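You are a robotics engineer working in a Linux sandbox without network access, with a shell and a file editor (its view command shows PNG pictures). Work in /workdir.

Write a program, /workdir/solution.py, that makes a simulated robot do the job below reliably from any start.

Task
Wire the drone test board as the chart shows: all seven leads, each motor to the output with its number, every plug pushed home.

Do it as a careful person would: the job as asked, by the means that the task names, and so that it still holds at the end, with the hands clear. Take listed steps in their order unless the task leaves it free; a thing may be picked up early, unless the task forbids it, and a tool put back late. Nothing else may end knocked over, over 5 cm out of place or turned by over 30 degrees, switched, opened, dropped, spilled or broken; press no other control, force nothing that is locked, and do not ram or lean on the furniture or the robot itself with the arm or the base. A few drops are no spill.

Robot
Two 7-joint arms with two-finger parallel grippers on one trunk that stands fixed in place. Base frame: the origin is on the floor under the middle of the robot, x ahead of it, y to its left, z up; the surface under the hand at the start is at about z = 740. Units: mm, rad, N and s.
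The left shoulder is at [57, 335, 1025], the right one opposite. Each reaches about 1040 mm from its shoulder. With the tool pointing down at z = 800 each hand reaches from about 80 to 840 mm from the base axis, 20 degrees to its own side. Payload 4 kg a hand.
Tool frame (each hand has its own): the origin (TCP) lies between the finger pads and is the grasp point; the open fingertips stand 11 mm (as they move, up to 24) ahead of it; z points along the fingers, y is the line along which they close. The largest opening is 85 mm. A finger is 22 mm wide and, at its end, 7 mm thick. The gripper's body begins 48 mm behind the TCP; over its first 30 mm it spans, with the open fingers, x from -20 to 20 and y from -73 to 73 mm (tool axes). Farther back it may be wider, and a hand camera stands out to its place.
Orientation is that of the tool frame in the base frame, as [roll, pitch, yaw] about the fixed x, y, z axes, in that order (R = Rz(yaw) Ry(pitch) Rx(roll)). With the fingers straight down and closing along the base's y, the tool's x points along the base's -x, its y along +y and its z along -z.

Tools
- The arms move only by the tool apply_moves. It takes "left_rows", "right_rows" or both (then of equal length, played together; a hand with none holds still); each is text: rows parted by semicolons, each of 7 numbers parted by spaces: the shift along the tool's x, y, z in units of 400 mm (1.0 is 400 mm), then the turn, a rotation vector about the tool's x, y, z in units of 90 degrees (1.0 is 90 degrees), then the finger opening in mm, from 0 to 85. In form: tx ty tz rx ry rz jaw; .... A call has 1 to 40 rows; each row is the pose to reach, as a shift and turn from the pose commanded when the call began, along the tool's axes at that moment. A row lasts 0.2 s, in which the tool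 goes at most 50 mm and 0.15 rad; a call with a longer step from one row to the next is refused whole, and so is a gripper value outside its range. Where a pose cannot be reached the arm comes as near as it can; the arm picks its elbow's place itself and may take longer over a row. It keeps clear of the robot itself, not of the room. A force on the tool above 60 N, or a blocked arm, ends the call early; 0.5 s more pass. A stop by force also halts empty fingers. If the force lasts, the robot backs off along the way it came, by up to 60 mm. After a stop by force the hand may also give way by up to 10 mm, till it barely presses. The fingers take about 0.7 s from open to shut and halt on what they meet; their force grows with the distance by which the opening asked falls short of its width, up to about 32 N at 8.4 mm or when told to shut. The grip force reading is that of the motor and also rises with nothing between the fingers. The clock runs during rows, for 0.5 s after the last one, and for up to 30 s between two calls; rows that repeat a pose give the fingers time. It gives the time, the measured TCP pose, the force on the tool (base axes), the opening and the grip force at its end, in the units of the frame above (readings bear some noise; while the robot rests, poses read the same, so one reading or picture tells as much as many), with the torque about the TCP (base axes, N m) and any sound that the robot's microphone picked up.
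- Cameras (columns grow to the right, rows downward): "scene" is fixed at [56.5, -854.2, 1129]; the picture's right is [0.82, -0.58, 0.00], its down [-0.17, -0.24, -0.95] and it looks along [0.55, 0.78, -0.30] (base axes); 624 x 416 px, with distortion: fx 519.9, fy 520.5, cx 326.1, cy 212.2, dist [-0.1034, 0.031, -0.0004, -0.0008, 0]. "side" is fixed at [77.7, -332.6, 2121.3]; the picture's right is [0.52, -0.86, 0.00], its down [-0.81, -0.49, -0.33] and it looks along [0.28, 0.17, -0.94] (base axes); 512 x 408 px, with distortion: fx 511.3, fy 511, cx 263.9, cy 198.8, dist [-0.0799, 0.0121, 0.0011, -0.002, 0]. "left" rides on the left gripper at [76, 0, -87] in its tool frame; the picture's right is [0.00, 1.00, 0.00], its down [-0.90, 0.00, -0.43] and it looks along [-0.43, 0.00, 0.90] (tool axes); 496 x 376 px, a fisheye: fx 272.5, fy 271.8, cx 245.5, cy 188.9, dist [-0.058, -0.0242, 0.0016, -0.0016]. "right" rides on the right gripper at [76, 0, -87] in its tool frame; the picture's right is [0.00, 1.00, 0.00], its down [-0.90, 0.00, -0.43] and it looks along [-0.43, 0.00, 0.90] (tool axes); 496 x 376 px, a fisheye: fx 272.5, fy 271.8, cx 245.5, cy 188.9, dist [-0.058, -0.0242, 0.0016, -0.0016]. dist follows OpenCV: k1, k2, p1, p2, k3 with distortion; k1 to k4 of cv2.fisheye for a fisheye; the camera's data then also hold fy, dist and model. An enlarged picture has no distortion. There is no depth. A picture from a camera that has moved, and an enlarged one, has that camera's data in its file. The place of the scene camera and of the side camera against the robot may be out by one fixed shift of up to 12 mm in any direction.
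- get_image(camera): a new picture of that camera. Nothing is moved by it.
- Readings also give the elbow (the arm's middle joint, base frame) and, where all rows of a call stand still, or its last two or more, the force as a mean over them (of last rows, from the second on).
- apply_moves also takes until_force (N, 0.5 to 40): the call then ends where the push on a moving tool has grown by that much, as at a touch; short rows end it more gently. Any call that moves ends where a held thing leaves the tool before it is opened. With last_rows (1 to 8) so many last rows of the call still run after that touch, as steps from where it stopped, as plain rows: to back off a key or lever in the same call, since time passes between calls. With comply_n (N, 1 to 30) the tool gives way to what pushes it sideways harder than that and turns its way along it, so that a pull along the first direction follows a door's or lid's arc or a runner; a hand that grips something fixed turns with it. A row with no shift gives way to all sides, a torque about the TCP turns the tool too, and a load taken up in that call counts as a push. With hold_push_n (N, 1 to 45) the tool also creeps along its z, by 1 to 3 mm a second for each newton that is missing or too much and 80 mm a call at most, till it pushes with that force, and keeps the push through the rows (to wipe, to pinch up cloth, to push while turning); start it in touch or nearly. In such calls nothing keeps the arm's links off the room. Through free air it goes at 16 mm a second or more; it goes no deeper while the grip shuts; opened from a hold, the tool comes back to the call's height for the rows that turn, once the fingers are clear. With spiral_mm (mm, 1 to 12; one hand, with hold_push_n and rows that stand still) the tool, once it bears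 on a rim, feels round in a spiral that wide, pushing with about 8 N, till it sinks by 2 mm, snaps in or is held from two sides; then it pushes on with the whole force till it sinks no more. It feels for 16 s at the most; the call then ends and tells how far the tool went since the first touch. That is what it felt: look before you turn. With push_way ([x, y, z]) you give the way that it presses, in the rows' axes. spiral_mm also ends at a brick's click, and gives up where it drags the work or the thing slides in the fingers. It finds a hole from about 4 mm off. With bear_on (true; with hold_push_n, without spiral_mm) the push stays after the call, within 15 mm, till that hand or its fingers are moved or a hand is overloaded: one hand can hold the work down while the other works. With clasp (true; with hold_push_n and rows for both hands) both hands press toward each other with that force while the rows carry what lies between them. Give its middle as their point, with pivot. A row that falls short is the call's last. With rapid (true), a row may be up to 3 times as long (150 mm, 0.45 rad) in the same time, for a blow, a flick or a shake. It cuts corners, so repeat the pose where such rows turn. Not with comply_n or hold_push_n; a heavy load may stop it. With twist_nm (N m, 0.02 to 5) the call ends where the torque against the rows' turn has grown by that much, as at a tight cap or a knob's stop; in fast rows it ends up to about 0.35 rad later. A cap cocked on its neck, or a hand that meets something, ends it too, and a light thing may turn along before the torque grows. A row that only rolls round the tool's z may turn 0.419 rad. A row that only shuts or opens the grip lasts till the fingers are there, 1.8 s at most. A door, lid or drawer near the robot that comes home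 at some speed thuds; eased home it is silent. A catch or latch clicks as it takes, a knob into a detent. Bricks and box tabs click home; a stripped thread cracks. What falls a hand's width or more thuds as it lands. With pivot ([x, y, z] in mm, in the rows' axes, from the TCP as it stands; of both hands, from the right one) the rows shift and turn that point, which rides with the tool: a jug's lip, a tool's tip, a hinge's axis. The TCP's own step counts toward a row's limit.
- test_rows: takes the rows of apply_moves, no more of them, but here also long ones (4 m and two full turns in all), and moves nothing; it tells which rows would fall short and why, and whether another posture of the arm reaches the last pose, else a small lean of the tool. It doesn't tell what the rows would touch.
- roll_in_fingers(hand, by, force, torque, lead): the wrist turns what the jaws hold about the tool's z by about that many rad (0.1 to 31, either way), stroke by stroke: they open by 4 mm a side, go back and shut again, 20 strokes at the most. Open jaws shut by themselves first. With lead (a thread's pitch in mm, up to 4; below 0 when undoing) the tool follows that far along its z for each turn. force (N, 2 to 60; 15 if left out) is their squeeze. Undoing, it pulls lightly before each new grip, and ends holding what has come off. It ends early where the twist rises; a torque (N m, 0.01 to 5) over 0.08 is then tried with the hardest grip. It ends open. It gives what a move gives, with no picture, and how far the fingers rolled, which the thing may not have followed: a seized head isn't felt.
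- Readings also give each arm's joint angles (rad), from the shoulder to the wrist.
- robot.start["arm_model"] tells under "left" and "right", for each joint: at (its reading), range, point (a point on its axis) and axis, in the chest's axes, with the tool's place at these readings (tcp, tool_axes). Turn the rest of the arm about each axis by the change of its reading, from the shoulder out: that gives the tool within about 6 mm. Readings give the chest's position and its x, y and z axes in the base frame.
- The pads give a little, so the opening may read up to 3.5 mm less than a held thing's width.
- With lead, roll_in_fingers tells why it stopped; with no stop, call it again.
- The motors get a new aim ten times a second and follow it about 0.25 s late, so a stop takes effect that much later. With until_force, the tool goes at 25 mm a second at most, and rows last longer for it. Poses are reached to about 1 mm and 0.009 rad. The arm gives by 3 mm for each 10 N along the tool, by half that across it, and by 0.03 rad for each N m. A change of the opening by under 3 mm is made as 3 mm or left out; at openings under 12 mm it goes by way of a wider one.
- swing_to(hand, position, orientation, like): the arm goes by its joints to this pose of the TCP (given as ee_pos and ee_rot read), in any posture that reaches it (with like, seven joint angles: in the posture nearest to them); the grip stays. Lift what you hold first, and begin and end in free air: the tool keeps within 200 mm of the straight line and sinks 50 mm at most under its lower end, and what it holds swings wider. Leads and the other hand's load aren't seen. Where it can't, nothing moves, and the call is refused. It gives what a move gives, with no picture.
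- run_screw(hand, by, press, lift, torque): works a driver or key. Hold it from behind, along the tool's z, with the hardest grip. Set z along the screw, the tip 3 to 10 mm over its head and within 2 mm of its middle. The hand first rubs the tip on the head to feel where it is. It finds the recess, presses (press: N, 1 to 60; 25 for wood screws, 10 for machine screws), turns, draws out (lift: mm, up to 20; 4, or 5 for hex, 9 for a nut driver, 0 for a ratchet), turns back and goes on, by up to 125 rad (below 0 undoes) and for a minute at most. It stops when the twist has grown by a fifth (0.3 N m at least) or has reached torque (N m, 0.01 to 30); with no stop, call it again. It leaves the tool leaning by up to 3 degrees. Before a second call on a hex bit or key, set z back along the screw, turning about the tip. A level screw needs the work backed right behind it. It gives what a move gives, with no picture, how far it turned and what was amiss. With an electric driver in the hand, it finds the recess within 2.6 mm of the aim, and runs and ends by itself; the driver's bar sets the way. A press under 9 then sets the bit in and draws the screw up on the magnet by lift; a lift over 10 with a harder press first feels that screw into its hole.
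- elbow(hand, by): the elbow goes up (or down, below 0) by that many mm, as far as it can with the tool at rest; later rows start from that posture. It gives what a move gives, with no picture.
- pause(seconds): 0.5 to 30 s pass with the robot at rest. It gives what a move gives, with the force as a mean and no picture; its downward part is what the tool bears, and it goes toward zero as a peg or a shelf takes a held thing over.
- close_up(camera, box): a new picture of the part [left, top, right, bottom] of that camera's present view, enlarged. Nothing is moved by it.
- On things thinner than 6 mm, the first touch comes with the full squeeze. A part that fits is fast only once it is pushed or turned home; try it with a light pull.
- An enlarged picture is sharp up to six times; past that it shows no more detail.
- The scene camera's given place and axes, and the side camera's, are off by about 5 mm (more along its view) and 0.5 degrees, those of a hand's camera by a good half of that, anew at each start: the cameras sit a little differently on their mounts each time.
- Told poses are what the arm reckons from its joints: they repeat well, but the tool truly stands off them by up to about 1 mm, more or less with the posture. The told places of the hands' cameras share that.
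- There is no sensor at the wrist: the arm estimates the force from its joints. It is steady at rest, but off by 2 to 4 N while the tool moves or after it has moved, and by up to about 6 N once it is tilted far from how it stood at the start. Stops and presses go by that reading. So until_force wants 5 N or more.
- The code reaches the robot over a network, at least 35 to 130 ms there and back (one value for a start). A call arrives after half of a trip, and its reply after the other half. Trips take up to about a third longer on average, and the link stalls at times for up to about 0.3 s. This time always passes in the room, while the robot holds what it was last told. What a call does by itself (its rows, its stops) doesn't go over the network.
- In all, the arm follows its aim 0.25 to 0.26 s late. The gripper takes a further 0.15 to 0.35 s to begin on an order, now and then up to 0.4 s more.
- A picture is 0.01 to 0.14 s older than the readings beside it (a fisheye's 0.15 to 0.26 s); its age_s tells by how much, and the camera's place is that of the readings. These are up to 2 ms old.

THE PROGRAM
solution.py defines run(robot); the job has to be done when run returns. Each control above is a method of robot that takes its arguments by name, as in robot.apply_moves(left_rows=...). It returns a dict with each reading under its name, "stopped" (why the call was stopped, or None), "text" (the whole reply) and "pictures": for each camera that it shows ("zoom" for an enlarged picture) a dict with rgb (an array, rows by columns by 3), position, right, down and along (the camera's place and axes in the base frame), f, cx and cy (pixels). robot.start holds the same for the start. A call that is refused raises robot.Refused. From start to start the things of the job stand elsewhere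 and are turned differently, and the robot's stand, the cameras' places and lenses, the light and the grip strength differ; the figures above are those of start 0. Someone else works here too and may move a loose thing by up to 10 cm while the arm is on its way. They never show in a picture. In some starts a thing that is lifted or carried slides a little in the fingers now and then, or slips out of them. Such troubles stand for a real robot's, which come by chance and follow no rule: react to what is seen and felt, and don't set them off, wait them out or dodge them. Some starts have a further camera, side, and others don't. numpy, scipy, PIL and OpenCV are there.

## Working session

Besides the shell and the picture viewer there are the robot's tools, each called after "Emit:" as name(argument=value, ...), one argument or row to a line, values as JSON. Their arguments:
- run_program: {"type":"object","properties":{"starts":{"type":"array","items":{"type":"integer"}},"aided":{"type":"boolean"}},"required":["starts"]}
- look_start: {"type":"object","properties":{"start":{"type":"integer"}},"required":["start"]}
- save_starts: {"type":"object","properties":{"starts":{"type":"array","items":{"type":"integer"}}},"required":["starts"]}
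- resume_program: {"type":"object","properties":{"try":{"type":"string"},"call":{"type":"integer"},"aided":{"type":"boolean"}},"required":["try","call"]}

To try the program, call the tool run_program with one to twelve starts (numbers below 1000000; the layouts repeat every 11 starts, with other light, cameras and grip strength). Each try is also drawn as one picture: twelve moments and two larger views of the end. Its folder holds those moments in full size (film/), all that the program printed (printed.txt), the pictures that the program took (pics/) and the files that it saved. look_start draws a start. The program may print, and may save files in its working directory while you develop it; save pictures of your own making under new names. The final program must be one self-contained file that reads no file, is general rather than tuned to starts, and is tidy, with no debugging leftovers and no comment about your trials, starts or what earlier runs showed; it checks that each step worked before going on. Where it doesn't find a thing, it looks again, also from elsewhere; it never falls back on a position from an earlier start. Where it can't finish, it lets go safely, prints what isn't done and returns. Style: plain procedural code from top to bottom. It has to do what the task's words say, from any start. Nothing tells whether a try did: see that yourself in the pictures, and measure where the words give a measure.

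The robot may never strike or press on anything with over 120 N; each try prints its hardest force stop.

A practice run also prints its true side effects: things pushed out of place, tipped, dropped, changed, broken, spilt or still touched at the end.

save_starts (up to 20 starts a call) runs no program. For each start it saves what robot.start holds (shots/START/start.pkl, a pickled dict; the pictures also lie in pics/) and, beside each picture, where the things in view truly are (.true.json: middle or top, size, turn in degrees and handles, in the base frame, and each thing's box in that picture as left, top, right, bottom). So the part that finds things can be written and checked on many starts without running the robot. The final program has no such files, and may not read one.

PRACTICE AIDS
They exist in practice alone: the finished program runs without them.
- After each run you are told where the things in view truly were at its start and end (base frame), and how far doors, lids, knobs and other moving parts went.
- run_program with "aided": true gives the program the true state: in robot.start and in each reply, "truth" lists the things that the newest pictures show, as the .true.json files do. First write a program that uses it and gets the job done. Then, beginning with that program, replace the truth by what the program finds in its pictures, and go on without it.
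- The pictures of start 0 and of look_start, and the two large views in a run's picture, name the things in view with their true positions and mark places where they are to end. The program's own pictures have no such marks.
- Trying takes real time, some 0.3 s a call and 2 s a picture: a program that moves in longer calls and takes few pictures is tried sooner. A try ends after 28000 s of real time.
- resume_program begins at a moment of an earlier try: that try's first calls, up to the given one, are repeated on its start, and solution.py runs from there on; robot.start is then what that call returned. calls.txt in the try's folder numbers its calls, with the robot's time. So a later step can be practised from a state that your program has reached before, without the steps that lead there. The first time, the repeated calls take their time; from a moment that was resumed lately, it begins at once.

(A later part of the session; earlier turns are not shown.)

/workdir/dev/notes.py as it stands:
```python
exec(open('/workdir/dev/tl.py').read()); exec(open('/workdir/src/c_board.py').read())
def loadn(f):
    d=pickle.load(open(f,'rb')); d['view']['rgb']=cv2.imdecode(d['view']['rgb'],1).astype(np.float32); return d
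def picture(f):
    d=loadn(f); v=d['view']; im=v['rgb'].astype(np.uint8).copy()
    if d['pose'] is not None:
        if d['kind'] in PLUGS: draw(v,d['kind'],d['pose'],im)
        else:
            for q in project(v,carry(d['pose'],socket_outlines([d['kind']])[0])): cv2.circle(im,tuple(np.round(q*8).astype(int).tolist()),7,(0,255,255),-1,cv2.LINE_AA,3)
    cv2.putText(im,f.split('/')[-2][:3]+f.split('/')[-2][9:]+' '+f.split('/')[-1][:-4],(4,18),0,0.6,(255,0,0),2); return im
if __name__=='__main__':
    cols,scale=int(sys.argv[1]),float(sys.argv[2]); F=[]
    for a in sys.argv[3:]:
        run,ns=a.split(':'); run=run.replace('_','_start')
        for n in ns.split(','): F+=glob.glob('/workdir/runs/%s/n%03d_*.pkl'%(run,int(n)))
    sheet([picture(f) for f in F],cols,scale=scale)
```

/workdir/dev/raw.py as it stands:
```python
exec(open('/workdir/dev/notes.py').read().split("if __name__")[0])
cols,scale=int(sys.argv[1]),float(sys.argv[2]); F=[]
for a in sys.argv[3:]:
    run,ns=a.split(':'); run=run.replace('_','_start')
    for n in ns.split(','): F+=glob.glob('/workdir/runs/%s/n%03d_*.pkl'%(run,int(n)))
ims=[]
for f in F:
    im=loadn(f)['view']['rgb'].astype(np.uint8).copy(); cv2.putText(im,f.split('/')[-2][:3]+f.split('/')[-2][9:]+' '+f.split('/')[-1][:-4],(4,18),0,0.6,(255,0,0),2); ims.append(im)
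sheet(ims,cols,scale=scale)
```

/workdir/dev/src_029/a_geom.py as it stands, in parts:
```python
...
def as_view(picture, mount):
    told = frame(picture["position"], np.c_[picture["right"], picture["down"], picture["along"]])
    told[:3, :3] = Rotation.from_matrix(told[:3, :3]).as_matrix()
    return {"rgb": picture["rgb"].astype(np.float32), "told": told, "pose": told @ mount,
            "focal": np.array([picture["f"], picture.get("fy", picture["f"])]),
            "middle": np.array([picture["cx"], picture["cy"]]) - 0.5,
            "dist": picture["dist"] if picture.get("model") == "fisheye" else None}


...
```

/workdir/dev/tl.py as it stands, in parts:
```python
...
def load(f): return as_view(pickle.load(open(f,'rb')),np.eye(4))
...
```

```bash
cd /workdir && cat > dev/bias.py <<'E'
import sys,re,numpy as np
D={}
for f in sys.argv[1:]:
    name=None
    for l in open(f):
        m=re.search(r' socket (.*?) share=(\S+)',l)
        if m: name=m.group(1); sh=m.group(2); sp=''
        if 'spiral_mm' in l: sp='S'
        m=re.search(r'eased tip=\[([^]]*)\]',l)
        if m: D.setdefault(name,[]).append([float(v) for v in m.group(1).split()]+[sp=='S'])
for k,v in D.items():
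    v=np.array(v); print('%-14s'%k,len(v),'spiral',int(v[:,3].sum()),'x',v[:,0].round(1),'y',v[:,1].round(1))
E
python3 dev/bias.py runs/029*/log.txt runs/027*/log.txt
```

```text
OUT 1          9 spiral 5 x [-0.5  0.3 -1.6  0.4 -0.9  0.3 -0.2  1.1 -0.1] y [-0.1  0.1  0.1 -0.1 -0.3 -0.2 -0.  -0.3  0. ]
MOTOR 1        8 spiral 3 x [-1.3 -0.9  0.2  0.4 -0.8 -0.2  0.6  0.3] y [ 0.  -0.2  0.4  0.1 -0.3 -0.3  0.2 -0.4]
OUT 3          8 spiral 4 x [-0.2 -2.5  0.2  1.1 -0.7  0.2  1.7  0.1] y [-0.1 -0.3  0.6  0.  -0.2 -0.2 -0.1 -0.2]
MOTOR 3        8 spiral 3 x [-0.5  0.4  0.  -0.1 -0.1 -0.4 -1.2 -0.5] y [-0.  -0.4 -0.  -0.4 -0.4  0.5  0.   0. ]
hub 12 V       8 spiral 0 x [ 1.3 -0.7  0.6  1.4  0.6  2.3  2.1  0.7] y [-0.5 -0.3  0.3 -0.  -0.  -0.4 -0.1 -0.2]
computer 12 V  8 spiral 0 x [ 0.6  2.4  1.9  2.2  2.  -0.8  1.4  0.7] y [ 0.1  0.1  0.1  0.1 -0.5  0.3 -0.2 -0.1]
OUT 4          10 spiral 6 x [-0.4 -0.1 -0.2 -0.   0.  -0.2  0.6 -0.2 -0.   0.2] y [-0.1  0.1 -0.2 -0.6 -0.5 -0.   0.5 -0.  -0.1 -0.3]
MOTOR 4        10 spiral 3 x [-0.5 -0.7 -0.2  1.3 -2.8 -0.5  0.9 -0.6 -2.   0.5] y [ 0.1  0.   0.2 -0.1  0.1 -0.1  0.2 -0.5 -0.   0.1]
OUT 2          8 spiral 4 x [-0.3 -2.2  0.1 -0.  -0.2 -0.1  1.1 -0.2] y [-0.4  0.1  0.3  0.4 -0.4 -0.3 -0.2 -0.5]
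MOTOR 2        8 spiral 3 x [ 0.3 -1.4 -0.   1.5 -0.2 -0.3 -0.2  0.1] y [-0.1  0.3 -0.2 -0.4 -0.2  0.1  0.1 -0.4]
USB            10 spiral 1 x [-0.4  0.2  0.2  0.7 -1.1  0.9  1.4  0.4 -0.5  0.2] y [ 0.1 -0.3 -0.1 -0.4 -0.4 -0.1  0.2 -0.4 -0.1 -0.3]
CAMERA         10 spiral 5 x [ 2.2  1.   1.1  0.4  1.1 -1.6  0.7 -1.2  1.1  0.4] y [-1.1 -1.2  0.4 -0.   1.  -0.2  0.   0.  -2.3  0.1]
LAN            10 spiral 0 x [-0.6 -1.   0.1  0.6 -0.8  1.   1.4  0.2 -0.6  1.4] y [-0.5 -0.4  0.5  0.1  0.2 -0.   0.3 -0.2 -0.3  0.2]
SCANNER        11 spiral 1 x [-0.5  0.1  1.2 -0.5  0.1 -0.4  1.1  1.2  0.3  0.1 -0.4] y [ 0.2 -0.5  0.5  0.3  0.5  0.4  2.1  1.7 -0.9  0.5  1.1]
```

```bash
cd /workdir && cat dev/fault3.py; cat dev/r6.py; cat dev/four.py
```

```text
# ======== fault injection (practice only): one slip per lead in a named phase
import inspect, random
PLAN = {}
def planner(rig):
    if "rng" not in PLAN: PLAN["rng"] = random.Random(int(rig.lens["left"]["rgb"].sum()) + SEED)
    return PLAN["rng"]
def fault(kw):
    st = inspect.stack(0); names = [f.function for f in st]
    if "move" not in names or "wire_lead" not in names or any(n in names for n in ("press", "push_in", "regroup", "straighten", "unplug")): return None
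    loc = st[names.index("wire_lead")].frame.f_locals; rig, pair = loc["rig"], loc["pair"]
    rng = planner(rig)
    if pair not in PLAN: PLAN[pair] = list(rng.choice(PHASES)); log("PLAN", pair, PLAN[pair])
    hands = [h for h in HANDS if rig.grip[h] and h + "_rows" in kw and max(abs(float(v)) for v in kw[h + "_rows"].split(";")[-1].split()[:3]) > 0.05]
    if not hands or names[names.index("move") + 1] != PLAN[pair][0]: return None
    PLAN[pair][1] -= 1
    if PLAN[pair][1] != -1: return None
    h = rng.choice(hands); n = len(kw[h + "_rows"].split(";"))
    log("FAULT in", names[names.index("move") + 1], rig.kind, rig.grip)
    return h, rng.randrange(max(n - 3, 1))
FAULT = [fault]; SEED = 0
PHASES = [("plug_second", 0)] * 3 + [("pick_up", 0), ("bring_round", 0), ("take_hanging", 0), ("take_hanging", 1), ("let_hang", 0), ("turn_down", 0), ("turn_down", 1)]
real_examine = examine_lying
def examine_lying(rig, place):
    plug = real_examine(rig, place)
    if plug and "far" not in PLAN and rig.lead == "red":
        if plug.doubt == 1: PLAN["far"] = True; plug.doubt = 0; log("FAULT far end")
        else: plug.doubt = 3
    return plug
real_measure = measure_board
def measure_board(rig):
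    real_measure(rig)
    rng = planner(rig)
    CHART[:] = [CHART[i] for i in rng.choice([(2, 3, 5), (2, 4, 6)])]
    if rng.random() < 0.5: PLAN["far"] = False

def run(robot):
    rig = start_up(robot)
    rig.board = frame([604.1, -49., 775.7]); rig.table = 739.7
    rig.mount = MOUNT
    rig.seated = set(SOCKETS)
    print(loosest_plug(rig))
CHART = [CHART[i] for i in (3, 5, 6)]
```

```bash
cd /workdir && grep -n "TROUBLE" runs/029_start8/log.txt runs/029_start10/log.txt | cut -c1-150; cat dev/L.sh; dev/L.sh 029_8 355 400 170
```

```text
runs/029_start8/log.txt:464:t=657.8 c=377 TROUBLE the hanging plug faces the wrong way grip={'left': 'flat', 'right': None} stuck=3
runs/029_start10/log.txt:66:t=136.5 c=68 TROUBLE a plug has slid in the fingers grip={'left': 'poor', 'right': 'good'} stuck=0
runs/029_start10/log.txt:73:t=152.6 c=74 TROUBLE the left hand ended 9 mm and 1 degrees short of its goal grip={'left': None, 'right': 'good'} stuck=1
runs/029_start10/log.txt:608:t=884.9 c=493 TROUBLE stopped in row 12 (left hand): the held thing left the tool; the commanded pose is now the measured
runs/029_start10/log.txt:626:t=917.2 c=510 TROUBLE the hanging plug is not to be made out grip={'left': None, 'right': 'good'} stuck=0
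#!/bin/sh
# L.sh run_start from to
grep -v -E "hardest press|stops so far" /workdir/runs/$(echo $1 | sed 's/_/_start/')/log.txt | awk -v a=$2 -v b=$3 '{ if (match($0, /(^  c|c=)[0-9]+/)) { s=substr($0,RSTART,RLENGTH); gsub(/[^0-9]/,"",s); c=s+0 } if (c>=a && c<=b) print }' | sed -E 's/ F=\[[^]]*\]//g; s/ +/ /g; s/\[ /[/g; s/ apply / /; s/\{.hand.: //' | cut -c1-${4:-200}
 c355 t=611.9 l [593.7 315.8 963.7] q=[1.3 -2. -1.7 -0.8] sw=78 w=34.9 | r [505.4 -310.1 965.4] q=[1.6 -2.1 -1.7 -1. ] sw=76 w=85.3
 c356 t=613.9 l [593.2 316. 844.9] q=[1.4 -1.9 -1.6 -0.9] sw=78 w=34.9
n087 t=613.9 c=357 lying red at [592.8 317.6 745.2] axis [1. 0.09 0. ] yaw -175 TRUE [-0.2 0.7 0.2] tilt 90/90 merits=[0.89 0.88 0.64 0.36 0.44 0.42] edge=False band=0.82
t=613.9 c=357 room crowded=0.0 shift=(0, -4)
 c358 t=619.3 l [592.8 321.5 807.3] q=[1.5 -1.7 -1.7 1.9] sw=92 w=32.1
 c359 t=620.7 l [593. 321.2 780.1] q=[1.5 -1.6 -1.7 2.1] sw=92 w=32.1
 c360 t=622.2 {'until_force': 8} l [592.2 322.1 765.3] q=[1.5 -1.6 -1.6 2.1] sw=92 w=32.1
 c361 t=623.4 l [592.2 322. 765.4] q=[1.5 -1.6 -1.6 2.1] sw=92 w=20.9
 c362 t=626.4 l [522.3 315.1 1089.3] q=[1.2 -2.3 -1.8 2.3] sw=67 w=20.9
 c363 t=628.1 l [449.6 390.1 1089.4] q=[1.5 -2.4 -1.8 2.4] sw=68 w=20.9
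 c364 t=629.2 elbow 'left', 'by': -35.25079374150138} l [450. 389.7 1089.1] q=[1.5 -2.3 -1.9 2.3] sw=79 w=20.9
 c365 t=631.8 l [450. 390. 1089.2] q=[1.5 -2.5 -1.6 1.5] sw=50 w=21.1
 c366 t=635.7 l [449.5 389.4 1089.6] q=[1.5 -2.9 -1.5 -0.1] sw=21 w=21.1
 c367 t=638.2 elbow 'left', 'by': -133.03284056711317} l [449.6 389.9 1089.9] q=[1.5 -2.2 -1.9 -0.8] sw=81 w=21.1
 c368 t=641.6 l [449.9 389.7 1089.3] q=[1.5 -2.4 -1.8 0.9] sw=67 w=20.9
 c369 t=646.0 l [445.5 70.1 1085.2] q=[1.3 -2.4 -1.7 0.4] sw=55 w=20.9 | r [464.1 -108.8 964.7] q=[1.7 -2. -1.6 0.5] sw=111 w=85.3
 c370 t=652.5 pause {'seconds': 6.0} 
n088 t=652.5 c=373 hanging red at [440.5 -7.4 816.3] axis [0. 0. -1.] yaw -256 swing=0.0 score=0.63
 c374 t=655.6 elbow 'right', 'by': 95.5164620621037} r [464. -109.1 964.8] q=[1.7 -2.2 -1.3 0.6] sw=90 w=85.3
 c375 t=657.8 r [425.7 -108.5 964.2] q=[2. -2.1 -0.9 -0. ] sw=74 w=85.3
n089 t=657.8 c=376 wide None merit=0.35 place=[443.61 -20.62 827.88]
n090 t=657.8 c=377 second red at [443.4 -19.8 826.5] axis [-0. -0. -1.] yaw -270 TRUE [2.2 -2.6 -0.5] tilt 0/0 share=0.71
t=657.8 c=377 pose away=179.7 ahead=0.16 aside=0.26
t=657.8 c=377 TROUBLE the hanging plug faces the wrong way grip={'left': 'flat', 'right': None} stuck=3
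 c378 t=663.8 pause {'seconds': 1} 
 c379 t=665.1 r [417.5 -139.6 1015.5] q=[2. -2.3 -1.1 0.1] sw=79 w=85.3
 c380 t=668.3 r [505.8 -309.8 965. ] q=[1.6 -2.4 -1.4 -0.7] sw=48 w=85.3
 c381 t=673.9 l [549.7 338. 1079.8] q=[1.2 -2.2 -1.8 2.3] sw=68 w=21.1
 c382 t=682.5 pause {'seconds': 8} 
 c383 t=687.4 l [715.2 367.6 784. ] q=[0.9 -1.9 -1.5 2.5] sw=70 w=21.1
 c384 t=688.6 l [715.2 367.6 784.1] q=[0.9 -1.9 -1.5 2.5] sw=70 w=34.9
 c385 t=691.3 l [715.1 367.4 988.9] q=[0.5 -2. -1.8 2.7] sw=71 w=34.9
 c386 t=694.5 l [715.8 368.2 989.5] q=[0.5 -2.1 -1.8 1.2] sw=65 w=34.9
 c387 t=698.4 l [505.1 309. 965.4] q=[1.6 -2.5 -1.3 -0.6] sw=39 w=34.9
 c388 t=700.2 elbow 'left', 'by': -127.87930453767032} l [504.5 308.3 965.9] q=[1.6 -2.1 -1.7 -1. ] sw=77 w=34.9
 c389 t=701.8 elbow 'right', 'by': -102.60353637281456} r [505.7 -310.1 964.6] q=[1.6 -2.1 -1.7 -1. ] sw=77 w=85.3
 c390 t=703.2 l [504.8 310.4 965.1] q=[1.6 -2.1 -1.7 -1. ] sw=77 w=85.3 | r [505.6 -310. 964.8] q=[1.6 -2.1 -1.7 -1. ] sw=77 w=85.3
n091 t=703.2 c=391 survey None found=[(0.56, 431.0, 319.0), (0.23, 715.0, 369.0), (0.19, 707.0, 33.0)]
n092 t=703.2 c=392 survey None found=[(0.15, 705.0, -66.0), (0.15, 568.0, -158.0)]
 c393 t=705.5 l [431.4 319.7 965.1] q=[1.8 -2.2 -1.6 -1.1] sw=77 w=35.1 | r [504.6 -310.1 965.8] q=[1.6 -2.1 -1.7 -1. ] sw=77 w=85.3
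 c394 t=707.4 l [430.5 318.6 844.3] q=[2. -1.9 -1.4 -1.2] sw=76 w=35.1
n093 t=707.4 c=395 lying red at [432.8 319.8 746.1] axis [-0.98 -0.16 -0.09] yaw 9 TRUE [1. -0.7 -0.2] tilt 85/85 merits=[1.03 1.02 0.99 0.26 0.29 0.4 ] edge=False band=-
t=707.4 c=395 room crowded=0.0 shift=(0, 0)
 c396 t=709.5 l [433. 319.4 780.2] q=[2.1 -1.8 -1.3 -1.4] sw=75 w=32.1
 c397 t=711.1 {'until_force': 8} l [433.1 319.5 764.9] q=[2.1 -1.7 -1.3 -1.5] sw=74 w=32.1
 c398 t=712.2 l [433.1 319.6 765. ] q=[2.1 -1.7 -1.3 -1.5] sw=74 w=21.1
 c399 t=715.2 l [501.9 331.4 1089.2] q=[1.3 -2.3 -1.8 -0.9] sw=68 w=21.1
 c400 t=718.7 l [450.8 390.3 1089.6] q=[1.5 -2.3 -1.8 0.9] sw=69 w=21.1
```

```bash
cd /workdir && dev/L.sh 029_8 345 356 230; grep -n "lying" runs/029_start8/log.txt | cut -c1-250; python3 dev/raw.py 3 1 029_8:84,85,86,87,93 
```

```text
 c345 t=600.3 l [593.5 315.2 965.3] q=[1.3 -2. -1.8 -0.8] sw=82 w=35.6 | r [504.8 -310.4 964.9] q=[1.6 -2. -1.7 -1. ] sw=83 w=85.3
 c346 t=602.6 l [440.2 140.4 964.5] q=[1.7 -2.1 -1.6 -1.4] sw=74 w=85.3 | r [440.6 -138.8 965.5] q=[1.7 -2.1 -1.6 -1.4] sw=75 w=85.3
n081 t=602.6 c=347 survey None found=[(0.23, 719.0, 65.0), (0.2, 718.0, -22.0), (0.17, 589.0, 320.0)]
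n082 t=602.6 c=348 survey None found=[(0.18, 585.0, -186.0), (0.17, 717.0, -182.0), (0.16, 716.0, -102.0)]
 c349 t=605.9 l [599.4 340.4 965.1] q=[1.2 -2. -1.8 -0.7] sw=79 w=85.3 | r [598.9 -341.2 965.1] q=[1.2 -2. -1.8 -0.7] sw=80 w=85.3
n083 t=605.9 c=350 survey None found=[(0.35, 593.0, 315.0)]
n084 t=605.9 c=351 survey None found=[(0.18, 679.0, -149.0), (0.17, 683.0, -62.0)]
 c352 t=609.0 l [450.2 469.2 965.5] q=[1.7 -2.1 -1.7 -0.7] sw=82 w=85.3 | r [450.4 -470.1 965.1] q=[1.7 -2.1 -1.7 -0.7] sw=83 w=85.3
n085 t=609.0 c=353 survey None found=[]
n086 t=609.0 c=354 survey None found=[]
 c355 t=611.9 l [593.7 315.8 963.7] q=[1.3 -2. -1.7 -0.8] sw=78 w=34.9 | r [505.4 -310.1 965.4] q=[1.6 -2.1 -1.7 -1. ] sw=76 w=85.3
 c356 t=613.9 l [593.2 316. 844.9] q=[1.4 -1.9 -1.6 -0.9] sw=78 w=34.9
24:n003 t=60.7 c=26 lying red at [457.1 156.8 745. ] axis [-0.98 -0.2   0.02] yaw 12 TRUE [ 0.  -0.8 -0.7] tilt 90/89 merits=[0.97 0.99 0.95 0.33 0.34 0.32] edge=False band=-1.03
125:n022 t=201.3 c=105 lying red at [ 528.8 -289.3  744.8] axis [-1.   -0.04  0.07] yaw 2 TRUE [ 0.2 -0.7 -0.1] tilt 90/86 merits=[0.79 0.98 0.99 0.49 0.34 0.29] edge=False band=-0.98
231:n041 t=334.4 c=186 lying black at [511.4 383.1 744.1] axis [-0.96  0.27 -0.02] yaw -16 TRUE [ 0.9 -0.2 -0.7] tilt 90/89 merits=[1.14 1.14 1.14 0.92 0.92 0.91] edge=False band=-0.0
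323:n060 t=454.4 c=261 lying red at [592.9 317.6 744.7] axis [1.   0.09 0.  ] yaw -175 TRUE [0.3 0.7 0. ] tilt 90/90 merits=[0.87 0.87 0.63 0.38 0.42 0.45] edge=False band=0.81
328:n061 t=459.8 c=265 lying red at [ 451.1 -253.8  744.6] axis [-0.99  0.16  0.07] yaw -9 TRUE [ 0.4 -0.3 -0.9] tilt 90/86 merits=[1.   1.   0.99 0.4  0.36 0.23] edge=False band=-0.98
429:n080 t=598.2 c=344 lying red at [592.8 317.6 745.1] axis [1.   0.09 0.  ] yaw -175 TRUE [-0.1  0.7  0.1] tilt 90/90 merits=[0.86 0.86 0.61 0.4  0.46 0.45] edge=False band=0.81
443:n087 t=613.9 c=357 lying red at [592.8 317.6 745.2] axis [1.   0.09 0.  ] yaw -175 TRUE [-0.2  0.7  0.2] tilt 90/90 merits=[0.89 0.88 0.64 0.36 0.44 0.42] edge=False band=0.82
482:n093 t=707.4 c=395 lying red at [432.8 319.8 746.1] axis [-0.98 -0.16 -0.09] yaw 9 TRUE [ 1.  -0.7 -0.2] tilt 85/85 merits=[1.03 1.02 0.99 0.26 0.29 0.4 ] edge=False band=-0.95
578:n113 t=836.6 c=475 lying white at [518.8 346.3 744.5] axis [-1.   -0.01 -0.  ] yaw 0 merits=[1.38 1.38 1.38 0.4  0.33 0.41] edge=False band=-0.0
672:n132 t=963.2 c=552 lying blue at [ 777.6 -371.2  746. ] axis [ 0.99  0.1  -0.06] yaw -174 merits=[1.18 1.15 1.19 0.72 0.71 0.7 ] edge=False band=-0.0
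677:n133 t=969.5 c=556 lying blue at [ 493.  -402.6  744.9] axis [-0.99 -0.11 -0.01] yaw 6 merits=[1.12 1.12 1.12 0.72 0.72 0.71] edge=False band=-0.01
```

```bash
cd /workdir && python3 dev/raw.py 3 1 029_8:1,2,20,39,58,78,81,83,85
```

```text
(no output)
```

View /workdir/v/a.png

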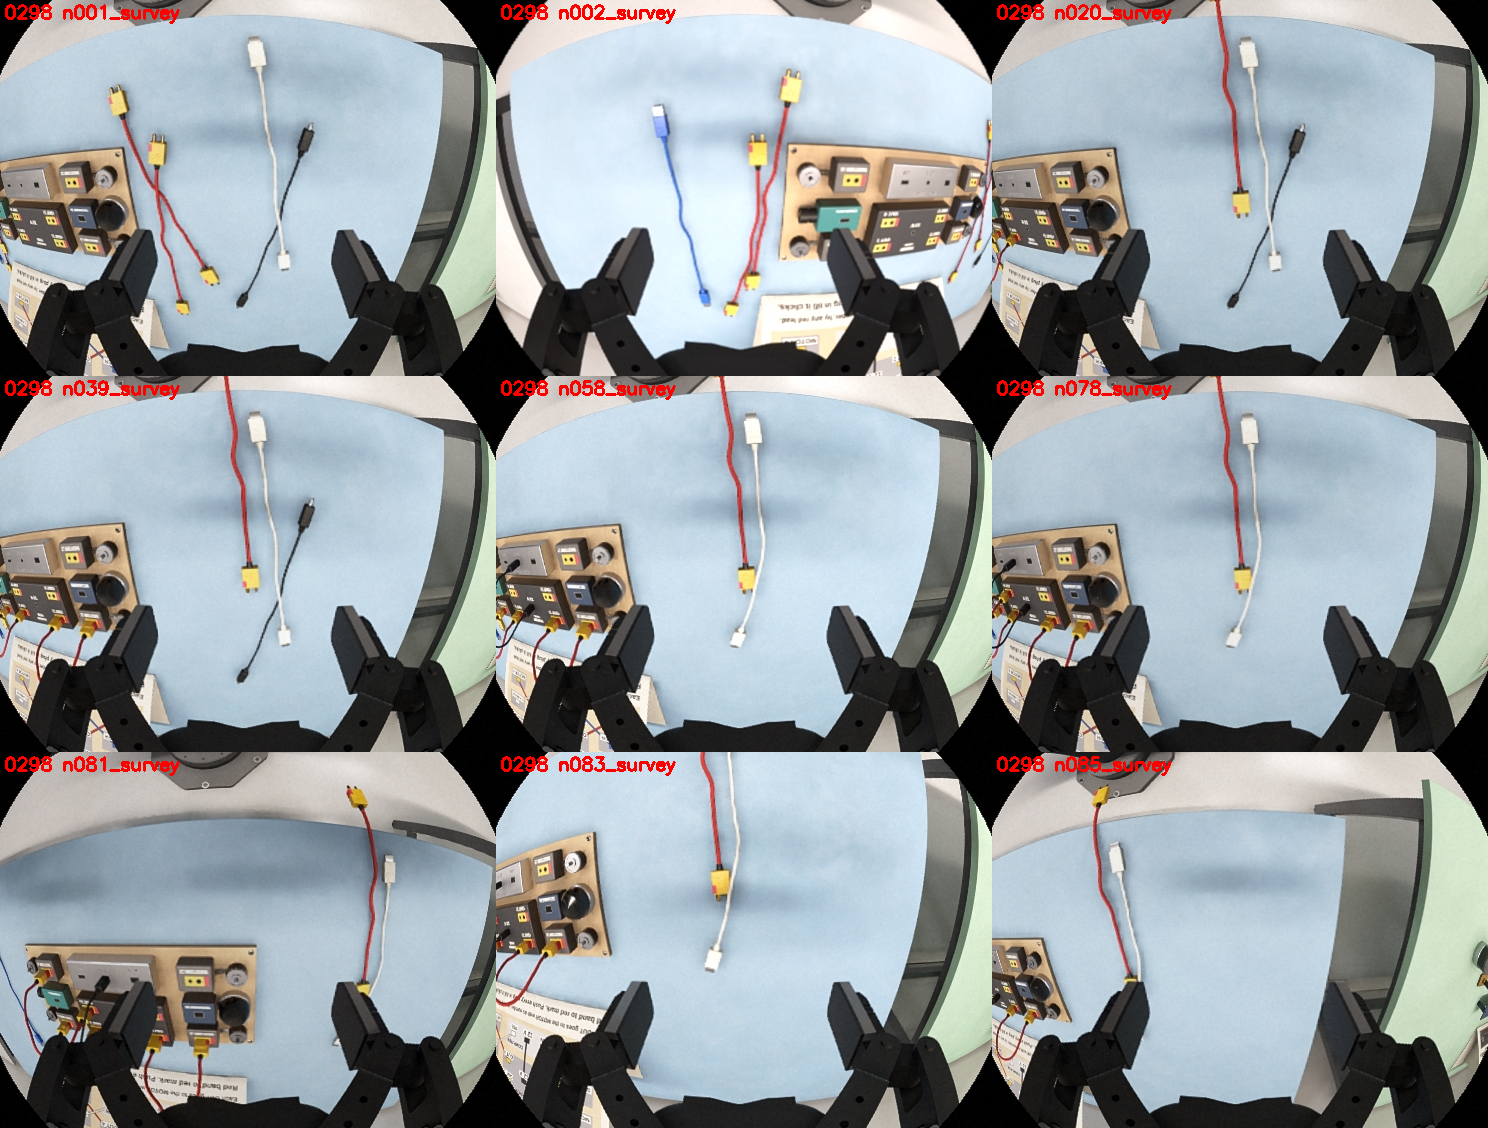

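```bash
cd /workdir && ls shots; python3 - <<'E'
import json,glob,re,numpy as np
for s in range(11):
    f=glob.glob(f'shots/{s}/pics/*side*.true.json')+glob.glob(f'shots/{s}/pics/*scene*.true.json')
    T=json.load(open(f[0]))
    if s==0: print(T if isinstance(T,list) else T.keys())
    break
E
dev/L.sh 029_8 24 45 200
```

```text
0
1
10
2
3
4
5
6
7
8
9
dict_keys(['time_s', 'things'])
 c24 t=58.8 l [457. 156.8 964.9] q=[1.6 -2.2 -1.6 -1.3] sw=70 w=35.1 | r [505. -310.2 964.7] q=[1.6 -2.2 -1.6 -0.9] sw=70 w=85.3
 c25 t=60.7 l [455.8 156.2 844.7] q=[1.8 -2. -1.4 -1.4] sw=70 w=35.1
n003 t=60.7 c=26 lying red at [457.1 156.8 745. ] axis [-0.98 -0.2 0.02] yaw 12 TRUE [0. -0.8 -0.7] tilt 90/89 merits=[0.97 0.99 0.95 0.33 0.34 0.32] edge=False band=-1.03
t=60.7 c=26 room crowded=0.0 shift=(0, 0)
 c27 t=62.8 l [457.4 156.7 780.3] q=[1.9 -1.9 -1.3 -1.7] sw=68 w=32.1
 c28 t=64.4 {'until_force': 8} l [456.7 157.3 764.6] q=[1.9 -1.8 -1.2 -1.7] sw=68 w=32.1
 c29 t=65.8 l [456.6 157.3 764.5] q=[1.9 -1.8 -1.2 -1.7] sw=68 w=20.9
 c30 t=68.8 l [526.5 170.2 1090.1] q=[1.1 -2.3 -1.8 -1.2] sw=67 w=20.9
 c31 t=72.3 l [450.7 390.3 1088.7] q=[1.5 -2.4 -1.8 0.9] sw=68 w=21.1
 c32 t=76.7 l [445.6 69.7 1085.1] q=[1.3 -2.4 -1.7 0.4] sw=55 w=21.1 | r [464. -108.4 965.1] q=[1.7 -2.1 -1.5 0.5] sw=107 w=85.3
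 c33 t=83.2 pause {'seconds': 6.0} 
n004 t=83.2 c=36 hanging red at [440.5 -8.5 816.3] axis [0.18 -0.74 -0.64] yaw -256 swing=0.0 score=0.63
 c37 t=86.5 elbow 'right', 'by': 77.24894919209518} r [464. -108.7 965. ] q=[1.7 -2.2 -1.3 0.6] sw=89 w=85.3
 c38 t=88.6 r [424.9 -108.5 964. ] q=[2. -2.1 -0.9 -0. ] sw=72 w=85.3
n005 t=88.6 c=39 wide None merit=0.34 place=[444.01 -23.07 829.61]
n006 t=88.6 c=40 second red at [443.9 -22.1 828.5] axis [-0. -0.01 -1. ] yaw 89 TRUE [1.9 -2.1 -0.4] tilt 1/1 share=0.84
t=88.6 c=40 pose away=1.01 ahead=-0.6 aside=-0.11
 c41 t=91.2 elbow 'right', 'by': -68.97377848315338} r [425. -108.5 964. ] q=[2. -2. -1.1 -0.2] sw=86 w=85.3
 c42 t=93.1 r [443. -57.6 891. ] q=[1.9 -1.9 -1.1 0.1] sw=88 w=60.1
n007 t=93.1 c=43 closer red at [444. -22.5 828.8] axis [-0. -0.01 -1. ] yaw 89 TRUE [1.4 -2.1 -0.2] tilt 1/1 share=0.87
 c44 t=95.0 r [443.9 -29.1 845.2] q=[2. -1.8 -1. -0. ] sw=86 w=60.1
 c45 t=96.6 r [444.1 -29.1 845.4] q=[2. -1.8 -1. -0. ] sw=86 w=20.9
```

```bash
cd /workdir && cat > dev/dragged.py <<'E'
import json,glob,re,sys,numpy as np
def things(s):
    out={}
    for f in glob.glob(f'shots/{s%11}/pics/*.true.json'):
        for t in json.load(open(f))['things']:
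            c=t.get('centre') or t.get('middle')
            if 'plug' in t['name'] or 'lead' in t['name']: out[tuple(np.round(c))]=t['name']
    return out
for f in sys.argv[1:]:
    s=int(re.search(r'start(\d+)',f).group(1)); T=things(s); out=[]; last=None
    for l in open(f):
        m=re.search(r' lying (\w+) at \[([^]]*)\]',l)
        if m: last=(m.group(1),np.array([float(v) for v in m.group(2).split()]))
        if "'until_force': 8" in l and last and last[0] in('red','black'):
            P=np.array([k for k,n in T.items() if 'plug' in n and (('yellow' in n)==(last[0]=='red'))])
            d=np.linalg.norm(P[:,:2]-last[1][:2],axis=1).min(); out.append('%s(%d,%d) %d'%(last[0][0],*last[1][:2],d))
        elif "'until_force': 8" in l and last: out.append('%s(%d,%d)'%(last[0][0],*last[1][:2]))
    print(f[5:18],'  '.join(out))
E
python3 dev/dragged.py runs/029*/log.txt runs/023*/log.txt; python3 - <<'E'
import cv2,numpy as np,glob
ims=[]
for s in range(11):
    f=glob.glob(f'/workdir/shots/{s}/pics/*side.png')
    print(s,f)
E
```

```text
029_start0/lo r(440,-326) 1  r(461,210) 0  b(468,289) 1  r(416,-281) 2  r(534,262) 1  w(443,338)  b(482,-425)
029_start10/l r(416,165) 1  r(482,245) 1  b(439,288) 1  r(496,-371) 3  r(429,-263) 1  w(410,378)  b(488,-317)
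029_start2/lo r(539,253) 1  r(521,-271) 0  b(440,391) 1  r(555,-367) 1  r(434,168) 1  w(439,334)  b(739,-323)
029_start4/lo r(410,-344) 0  r(508,-268) 1  b(424,286) 1  r(424,230) 1  r(404,186) 0  w(469,369)  b(530,-431)
029_start5/lo r(490,-307) 2  r(535,-376) 1  b(409,280) 1  r(504,269) 1  r(432,173) 1  w(495,341)  b(548,-436)
029_start6/lo r(507,203) 2  r(415,-304) 2  b(518,273) 1  r(440,254) 7  r(534,-340) 3  w(418,383)  b(539,-399)
029_start8/lo r(457,156) 0  r(528,-289) 1  b(511,383) 0  r(451,-253) 0  r(592,317) 133  r(432,319) 148  w(518,346)  b(493,-402)
029_start9/lo r(439,-346) 2  r(491,219) 1  b(555,294) 2  r(503,-308) 3  r(421,203) 1  w(408,355)  b(505,-414)
023_start10/l r(416,165) 1  r(482,246) 1  b(439,288) 1  r(495,-371) 2  r(429,-263) 1  w(410,378)  b(488,-317)
023_start4/lo r(410,-345) 0  r(508,-268) 1  r(424,231) 1  b(424,285) 1  r(509,-264) 5  r(404,186) 0  r(509,-265) 4  r(509,-265) 4  r(510,-266) 4  r(511,-263) 7  r(510,-264) 5  r(509,-265) 4  r(511,-263) 7  r(510,-264) 5  w(469,369)  b(530,-431)  r(510,-265) 5  r(510,-266) 4  r(508,-269) 1  r(509,-269) 2  r(508,-269) 1  r(509,-270) 2  r(511,-263) 6  r(511,-264) 6
023_start5/lo r(535,-376) 1  r(490,-307) 2  b(409,280) 1  r(504,270) 1  r(432,173) 1  w(495,341)  b(548,-436)
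023_start6/lo r(508,203) 3  r(415,-303) 2  b(518,272) 1  r(534,-339) 3  r(438,254) 5  w(419,383)  b(539,-399)
023_start7/lo r(511,-381) 1  r(522,-280) 1  r(454,215) 1  b(527,287) 1  r(522,-281) 1  r(489,174) 1  w(430,267)  b(488,-460)
023_start8/lo r(528,-289) 1  r(457,156) 1  b(511,383) 0  r(445,191) 37  r(451,-253) 0  w(411,323)  b(493,-402)
0 ['/workdir/shots/0/pics/000_side.png']
1 ['/workdir/shots/1/pics/000_side.png']
2 ['/workdir/shots/2/pics/000_side.png']
3 ['/workdir/shots/3/pics/000_side.png']
4 ['/workdir/shots/4/pics/000_side.png']
5 ['/workdir/shots/5/pics/000_side.png']
6 ['/workdir/shots/6/pics/000_side.png']
7 ['/workdir/shots/7/pics/000_side.png']
8 ['/workdir/shots/8/pics/000_side.png']
9 ['/workdir/shots/9/pics/000_side.png']
10 ['/workdir/shots/10/pics/000_side.png']
```

```bash
cd /workdir && python3 - <<'E'
import cv2,numpy as np,glob,json
ims=[]
for s in range(11):
    im=cv2.imread(f'shots/{s}/pics/000_side.png'); c=json.load(open(f'shots/{s}/pics/000_side.json'))
    R=np.array([c['right'],c['down'],c['along']]); p=np.array(c['position'])
    xs,ys=np.meshgrid(np.arange(900,340,-1.6),np.arange(480,-540,-1.6),indexing='ij')
    P=np.dstack([xs,ys,0*xs+743]).reshape(-1,3)
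    K=np.array([[c['f'],0,c['cx']],[0,c.get('fy',c['f']),c['cy']],[0,0,1]])
    uv,_=cv2.projectPoints((P-p)@R.T,np.zeros(3),np.zeros(3),K,np.array(c.get('dist',[0]*5),float))
    uv=uv.reshape(*xs.shape,2).astype(np.float32)
    o=cv2.remap(im,uv[...,0],uv[...,1],cv2.INTER_CUBIC); cv2.putText(o,str(s),(5,20),0,0.7,(0,0,255),2); ims.append(o)
ims.append(0*ims[0])
cv2.imwrite('v/a.png',np.vstack([np.hstack(ims[i:i+3]) for i in range(0,12,3)]))
E
```

```text
(no output)
```

View /workdir/v/a.png

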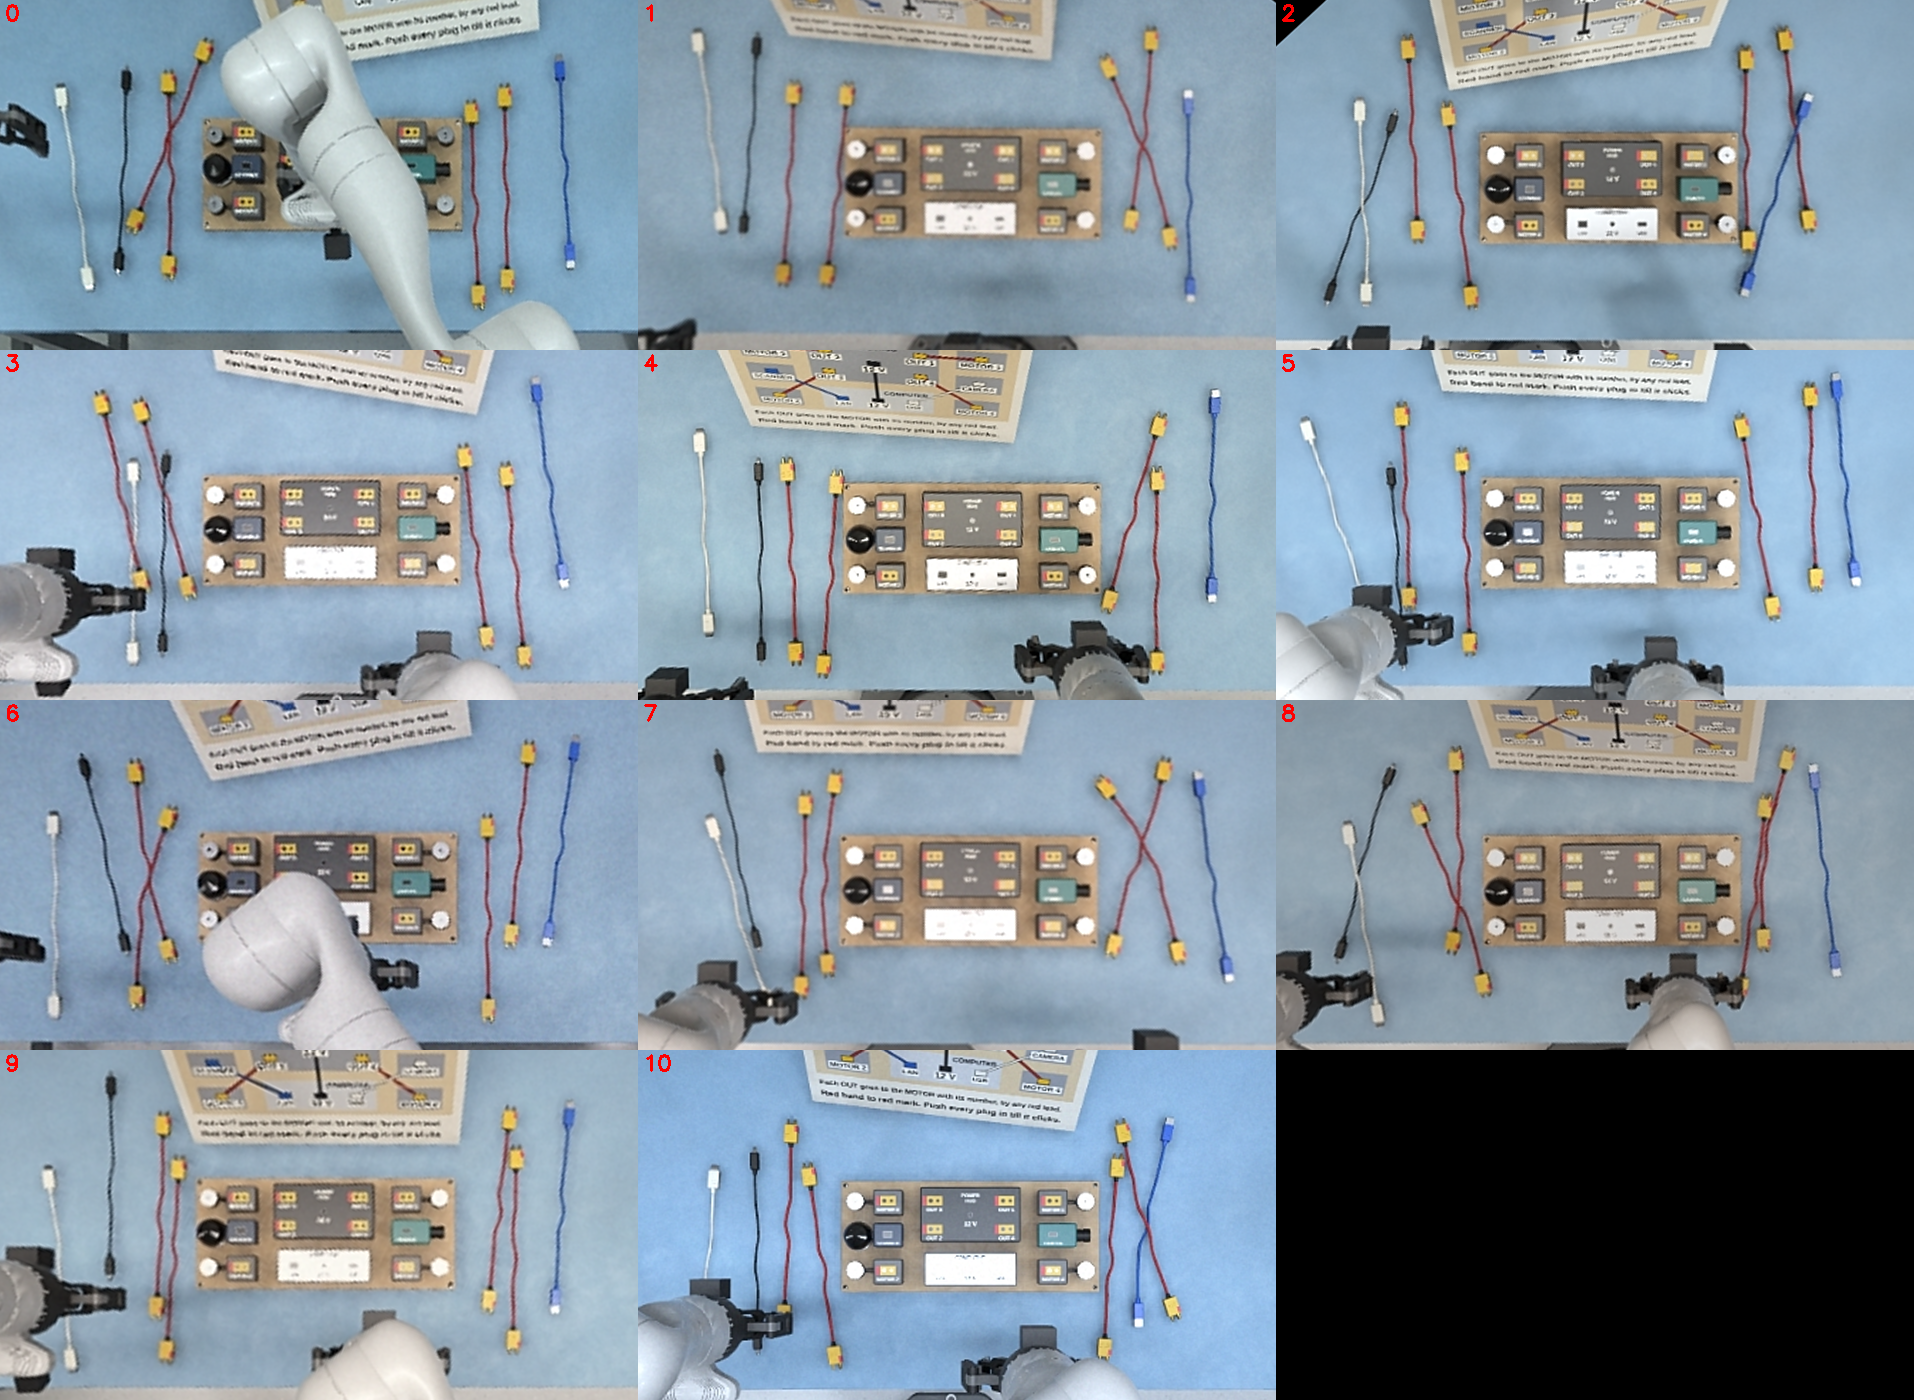

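```bash
cd /workdir && python3 - <<'E'
import json,glob,numpy as np
for s in range(11):
    T=json.load(open(f'shots/{s}/pics/000_side.true.json'))['things']
    print(s,[(t['name'].split()[0][:3]+t['name'].split()[-1][0],*np.round(t['centre']).astype(int).tolist()) for t in T if 'lead' in t['name'] or ('plug' in t['name'] and t['centre'][0]<620)])
print(T[0].keys(), [t['name'] for t in T])
E
```

```text
0 [('redl', 605, 208, 745), ('yelp', 461, 210, 745), ('redl', 558, -275, 743), ('yelp', 414, -281, 745), ('redl', 666, 209, 743), ('yelp', 533, 262, 745), ('redl', 583, -324, 743), ('yelp', 439, -327, 745), ('blal', 611, 283, 743), ('blap', 467, 290, 745), ('blul', 625, -417, 744)]
1 [('redl', 600, 168, 743), ('yelp', 457, 182, 745), ('redl', 692, -321, 746), ('yelp', 549, -302, 746), ('redl', 602, 245, 743), ('yelp', 458, 253, 745), ('redl', 658, -321, 743), ('yelp', 521, -364, 745), ('blal', 679, 307, 743), ('blap', 535, 317, 745), ('blul', 587, -395, 744)]
2 [('redl', 577, 186, 743), ('yelp', 434, 168, 745), ('redl', 665, -270, 743), ('yelp', 521, -272, 745), ('redl', 682, 261, 743), ('yelp', 538, 253, 745), ('redl', 697, -349, 743), ('yelp', 554, -368, 745), ('blal', 573, 342, 743), ('blap', 439, 392, 745), ('blul', 594, -316, 744)]
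3 [('redl', 655, 216, 743), ('yelp', 516, 180, 745), ('redl', 578, -279, 743), ('yelp', 435, -296, 745), ('redl', 666, 286, 744), ('yelp', 526, 252, 746), ('redl', 548, -342, 743), ('yelp', 404, -356, 745), ('blal', 569, 219, 743), ('blap', 425, 220, 745), ('blul', 680, -397, 744)]
4 [('redl', 548, 176, 743), ('yelp', 404, 186, 745), ('redl', 646, -308, 743), ('yelp', 507, -269, 745), ('redl', 567, 238, 743), ('yelp', 423, 230, 745), ('redl', 554, -345, 743), ('yelp', 410, -345, 745), ('blal', 567, 288, 743), ('blap', 423, 286, 745), ('blul', 674, -434, 744)]
5 [('redl', 575, 180, 743), ('yelp', 431, 174, 745), ('redl', 630, -283, 743), ('yelp', 488, -307, 745), ('redl', 647, 275, 743), ('yelp', 503, 270, 745), ('redl', 678, -371, 743), ('yelp', 534, -376, 745), ('blal', 552, 289, 743), ('blap', 408, 280, 745), ('blul', 690, -422, 744)]
6 [('redl', 645, 238, 743), ('yelp', 505, 204, 745), ('redl', 557, -303, 743), ('yelp', 413, -304, 745), ('redl', 576, 240, 746), ('yelp', 433, 253, 745), ('redl', 675, -354, 743), ('yelp', 531, -340, 745), ('blal', 657, 305, 743), ('blap', 517, 273, 745), ('blul', 680, -420, 744)]
7 [('redl', 632, 176, 743), ('yelp', 488, 174, 745), ('redl', 659, -321, 743), ('yelp', 521, -281, 745), ('redl', 597, 213, 743), ('yelp', 453, 215, 745), ('redl', 646, -339, 746), ('yelp', 510, -383, 745), ('blal', 667, 318, 743), ('blap', 526, 287, 745), ('blul', 629, -439, 744)]
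8 [('redl', 668, 196, 745), ('yelp', 525, 203, 746), ('redl', 593, -275, 744), ('yelp', 451, -254, 745), ('redl', 593, 201, 743), ('yelp', 457, 156, 745), ('redl', 671, -299, 743), ('yelp', 528, -290, 745), ('blal', 650, 348, 743), ('blap', 511, 383, 745), ('blul', 636, -388, 744)]
9 [('redl', 564, 193, 743), ('yelp', 420, 203, 745), ('redl', 644, -325, 743), ('yelp', 500, -309, 745), ('redl', 634, 213, 743), ('yelp', 490, 218, 745), ('redl', 581, -350, 743), ('yelp', 437, -348, 745), ('blal', 697, 292, 743), ('blap', 553, 293, 745), ('blul', 647, -425, 744)]
10 [('redl', 558, 186, 743), ('yelp', 415, 165, 745), ('redl', 571, -273, 743), ('yelp', 428, -263, 745), ('redl', 625, 241, 743), ('yelp', 481, 246, 745), ('redl', 630, -328, 745), ('yelp', 493, -371, 745), ('blal', 582, 291, 743), ('blap', 438, 289, 745), ('blul', 629, -333, 744)]
dict_keys(['name', 'centre', 'corners', 'top_z', 'box']) ['red power lead', 'yellow power plug', 'yellow power plug', 'red power lead', 'yellow power plug', 'yellow power plug', 'red power lead', 'yellow power plug', 'yellow power plug', 'red power lead', 'yellow power plug', 'yellow power plug', 'black barrel lead', 'black barrel plug', 'black barrel plug', 'blue network lead']
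```

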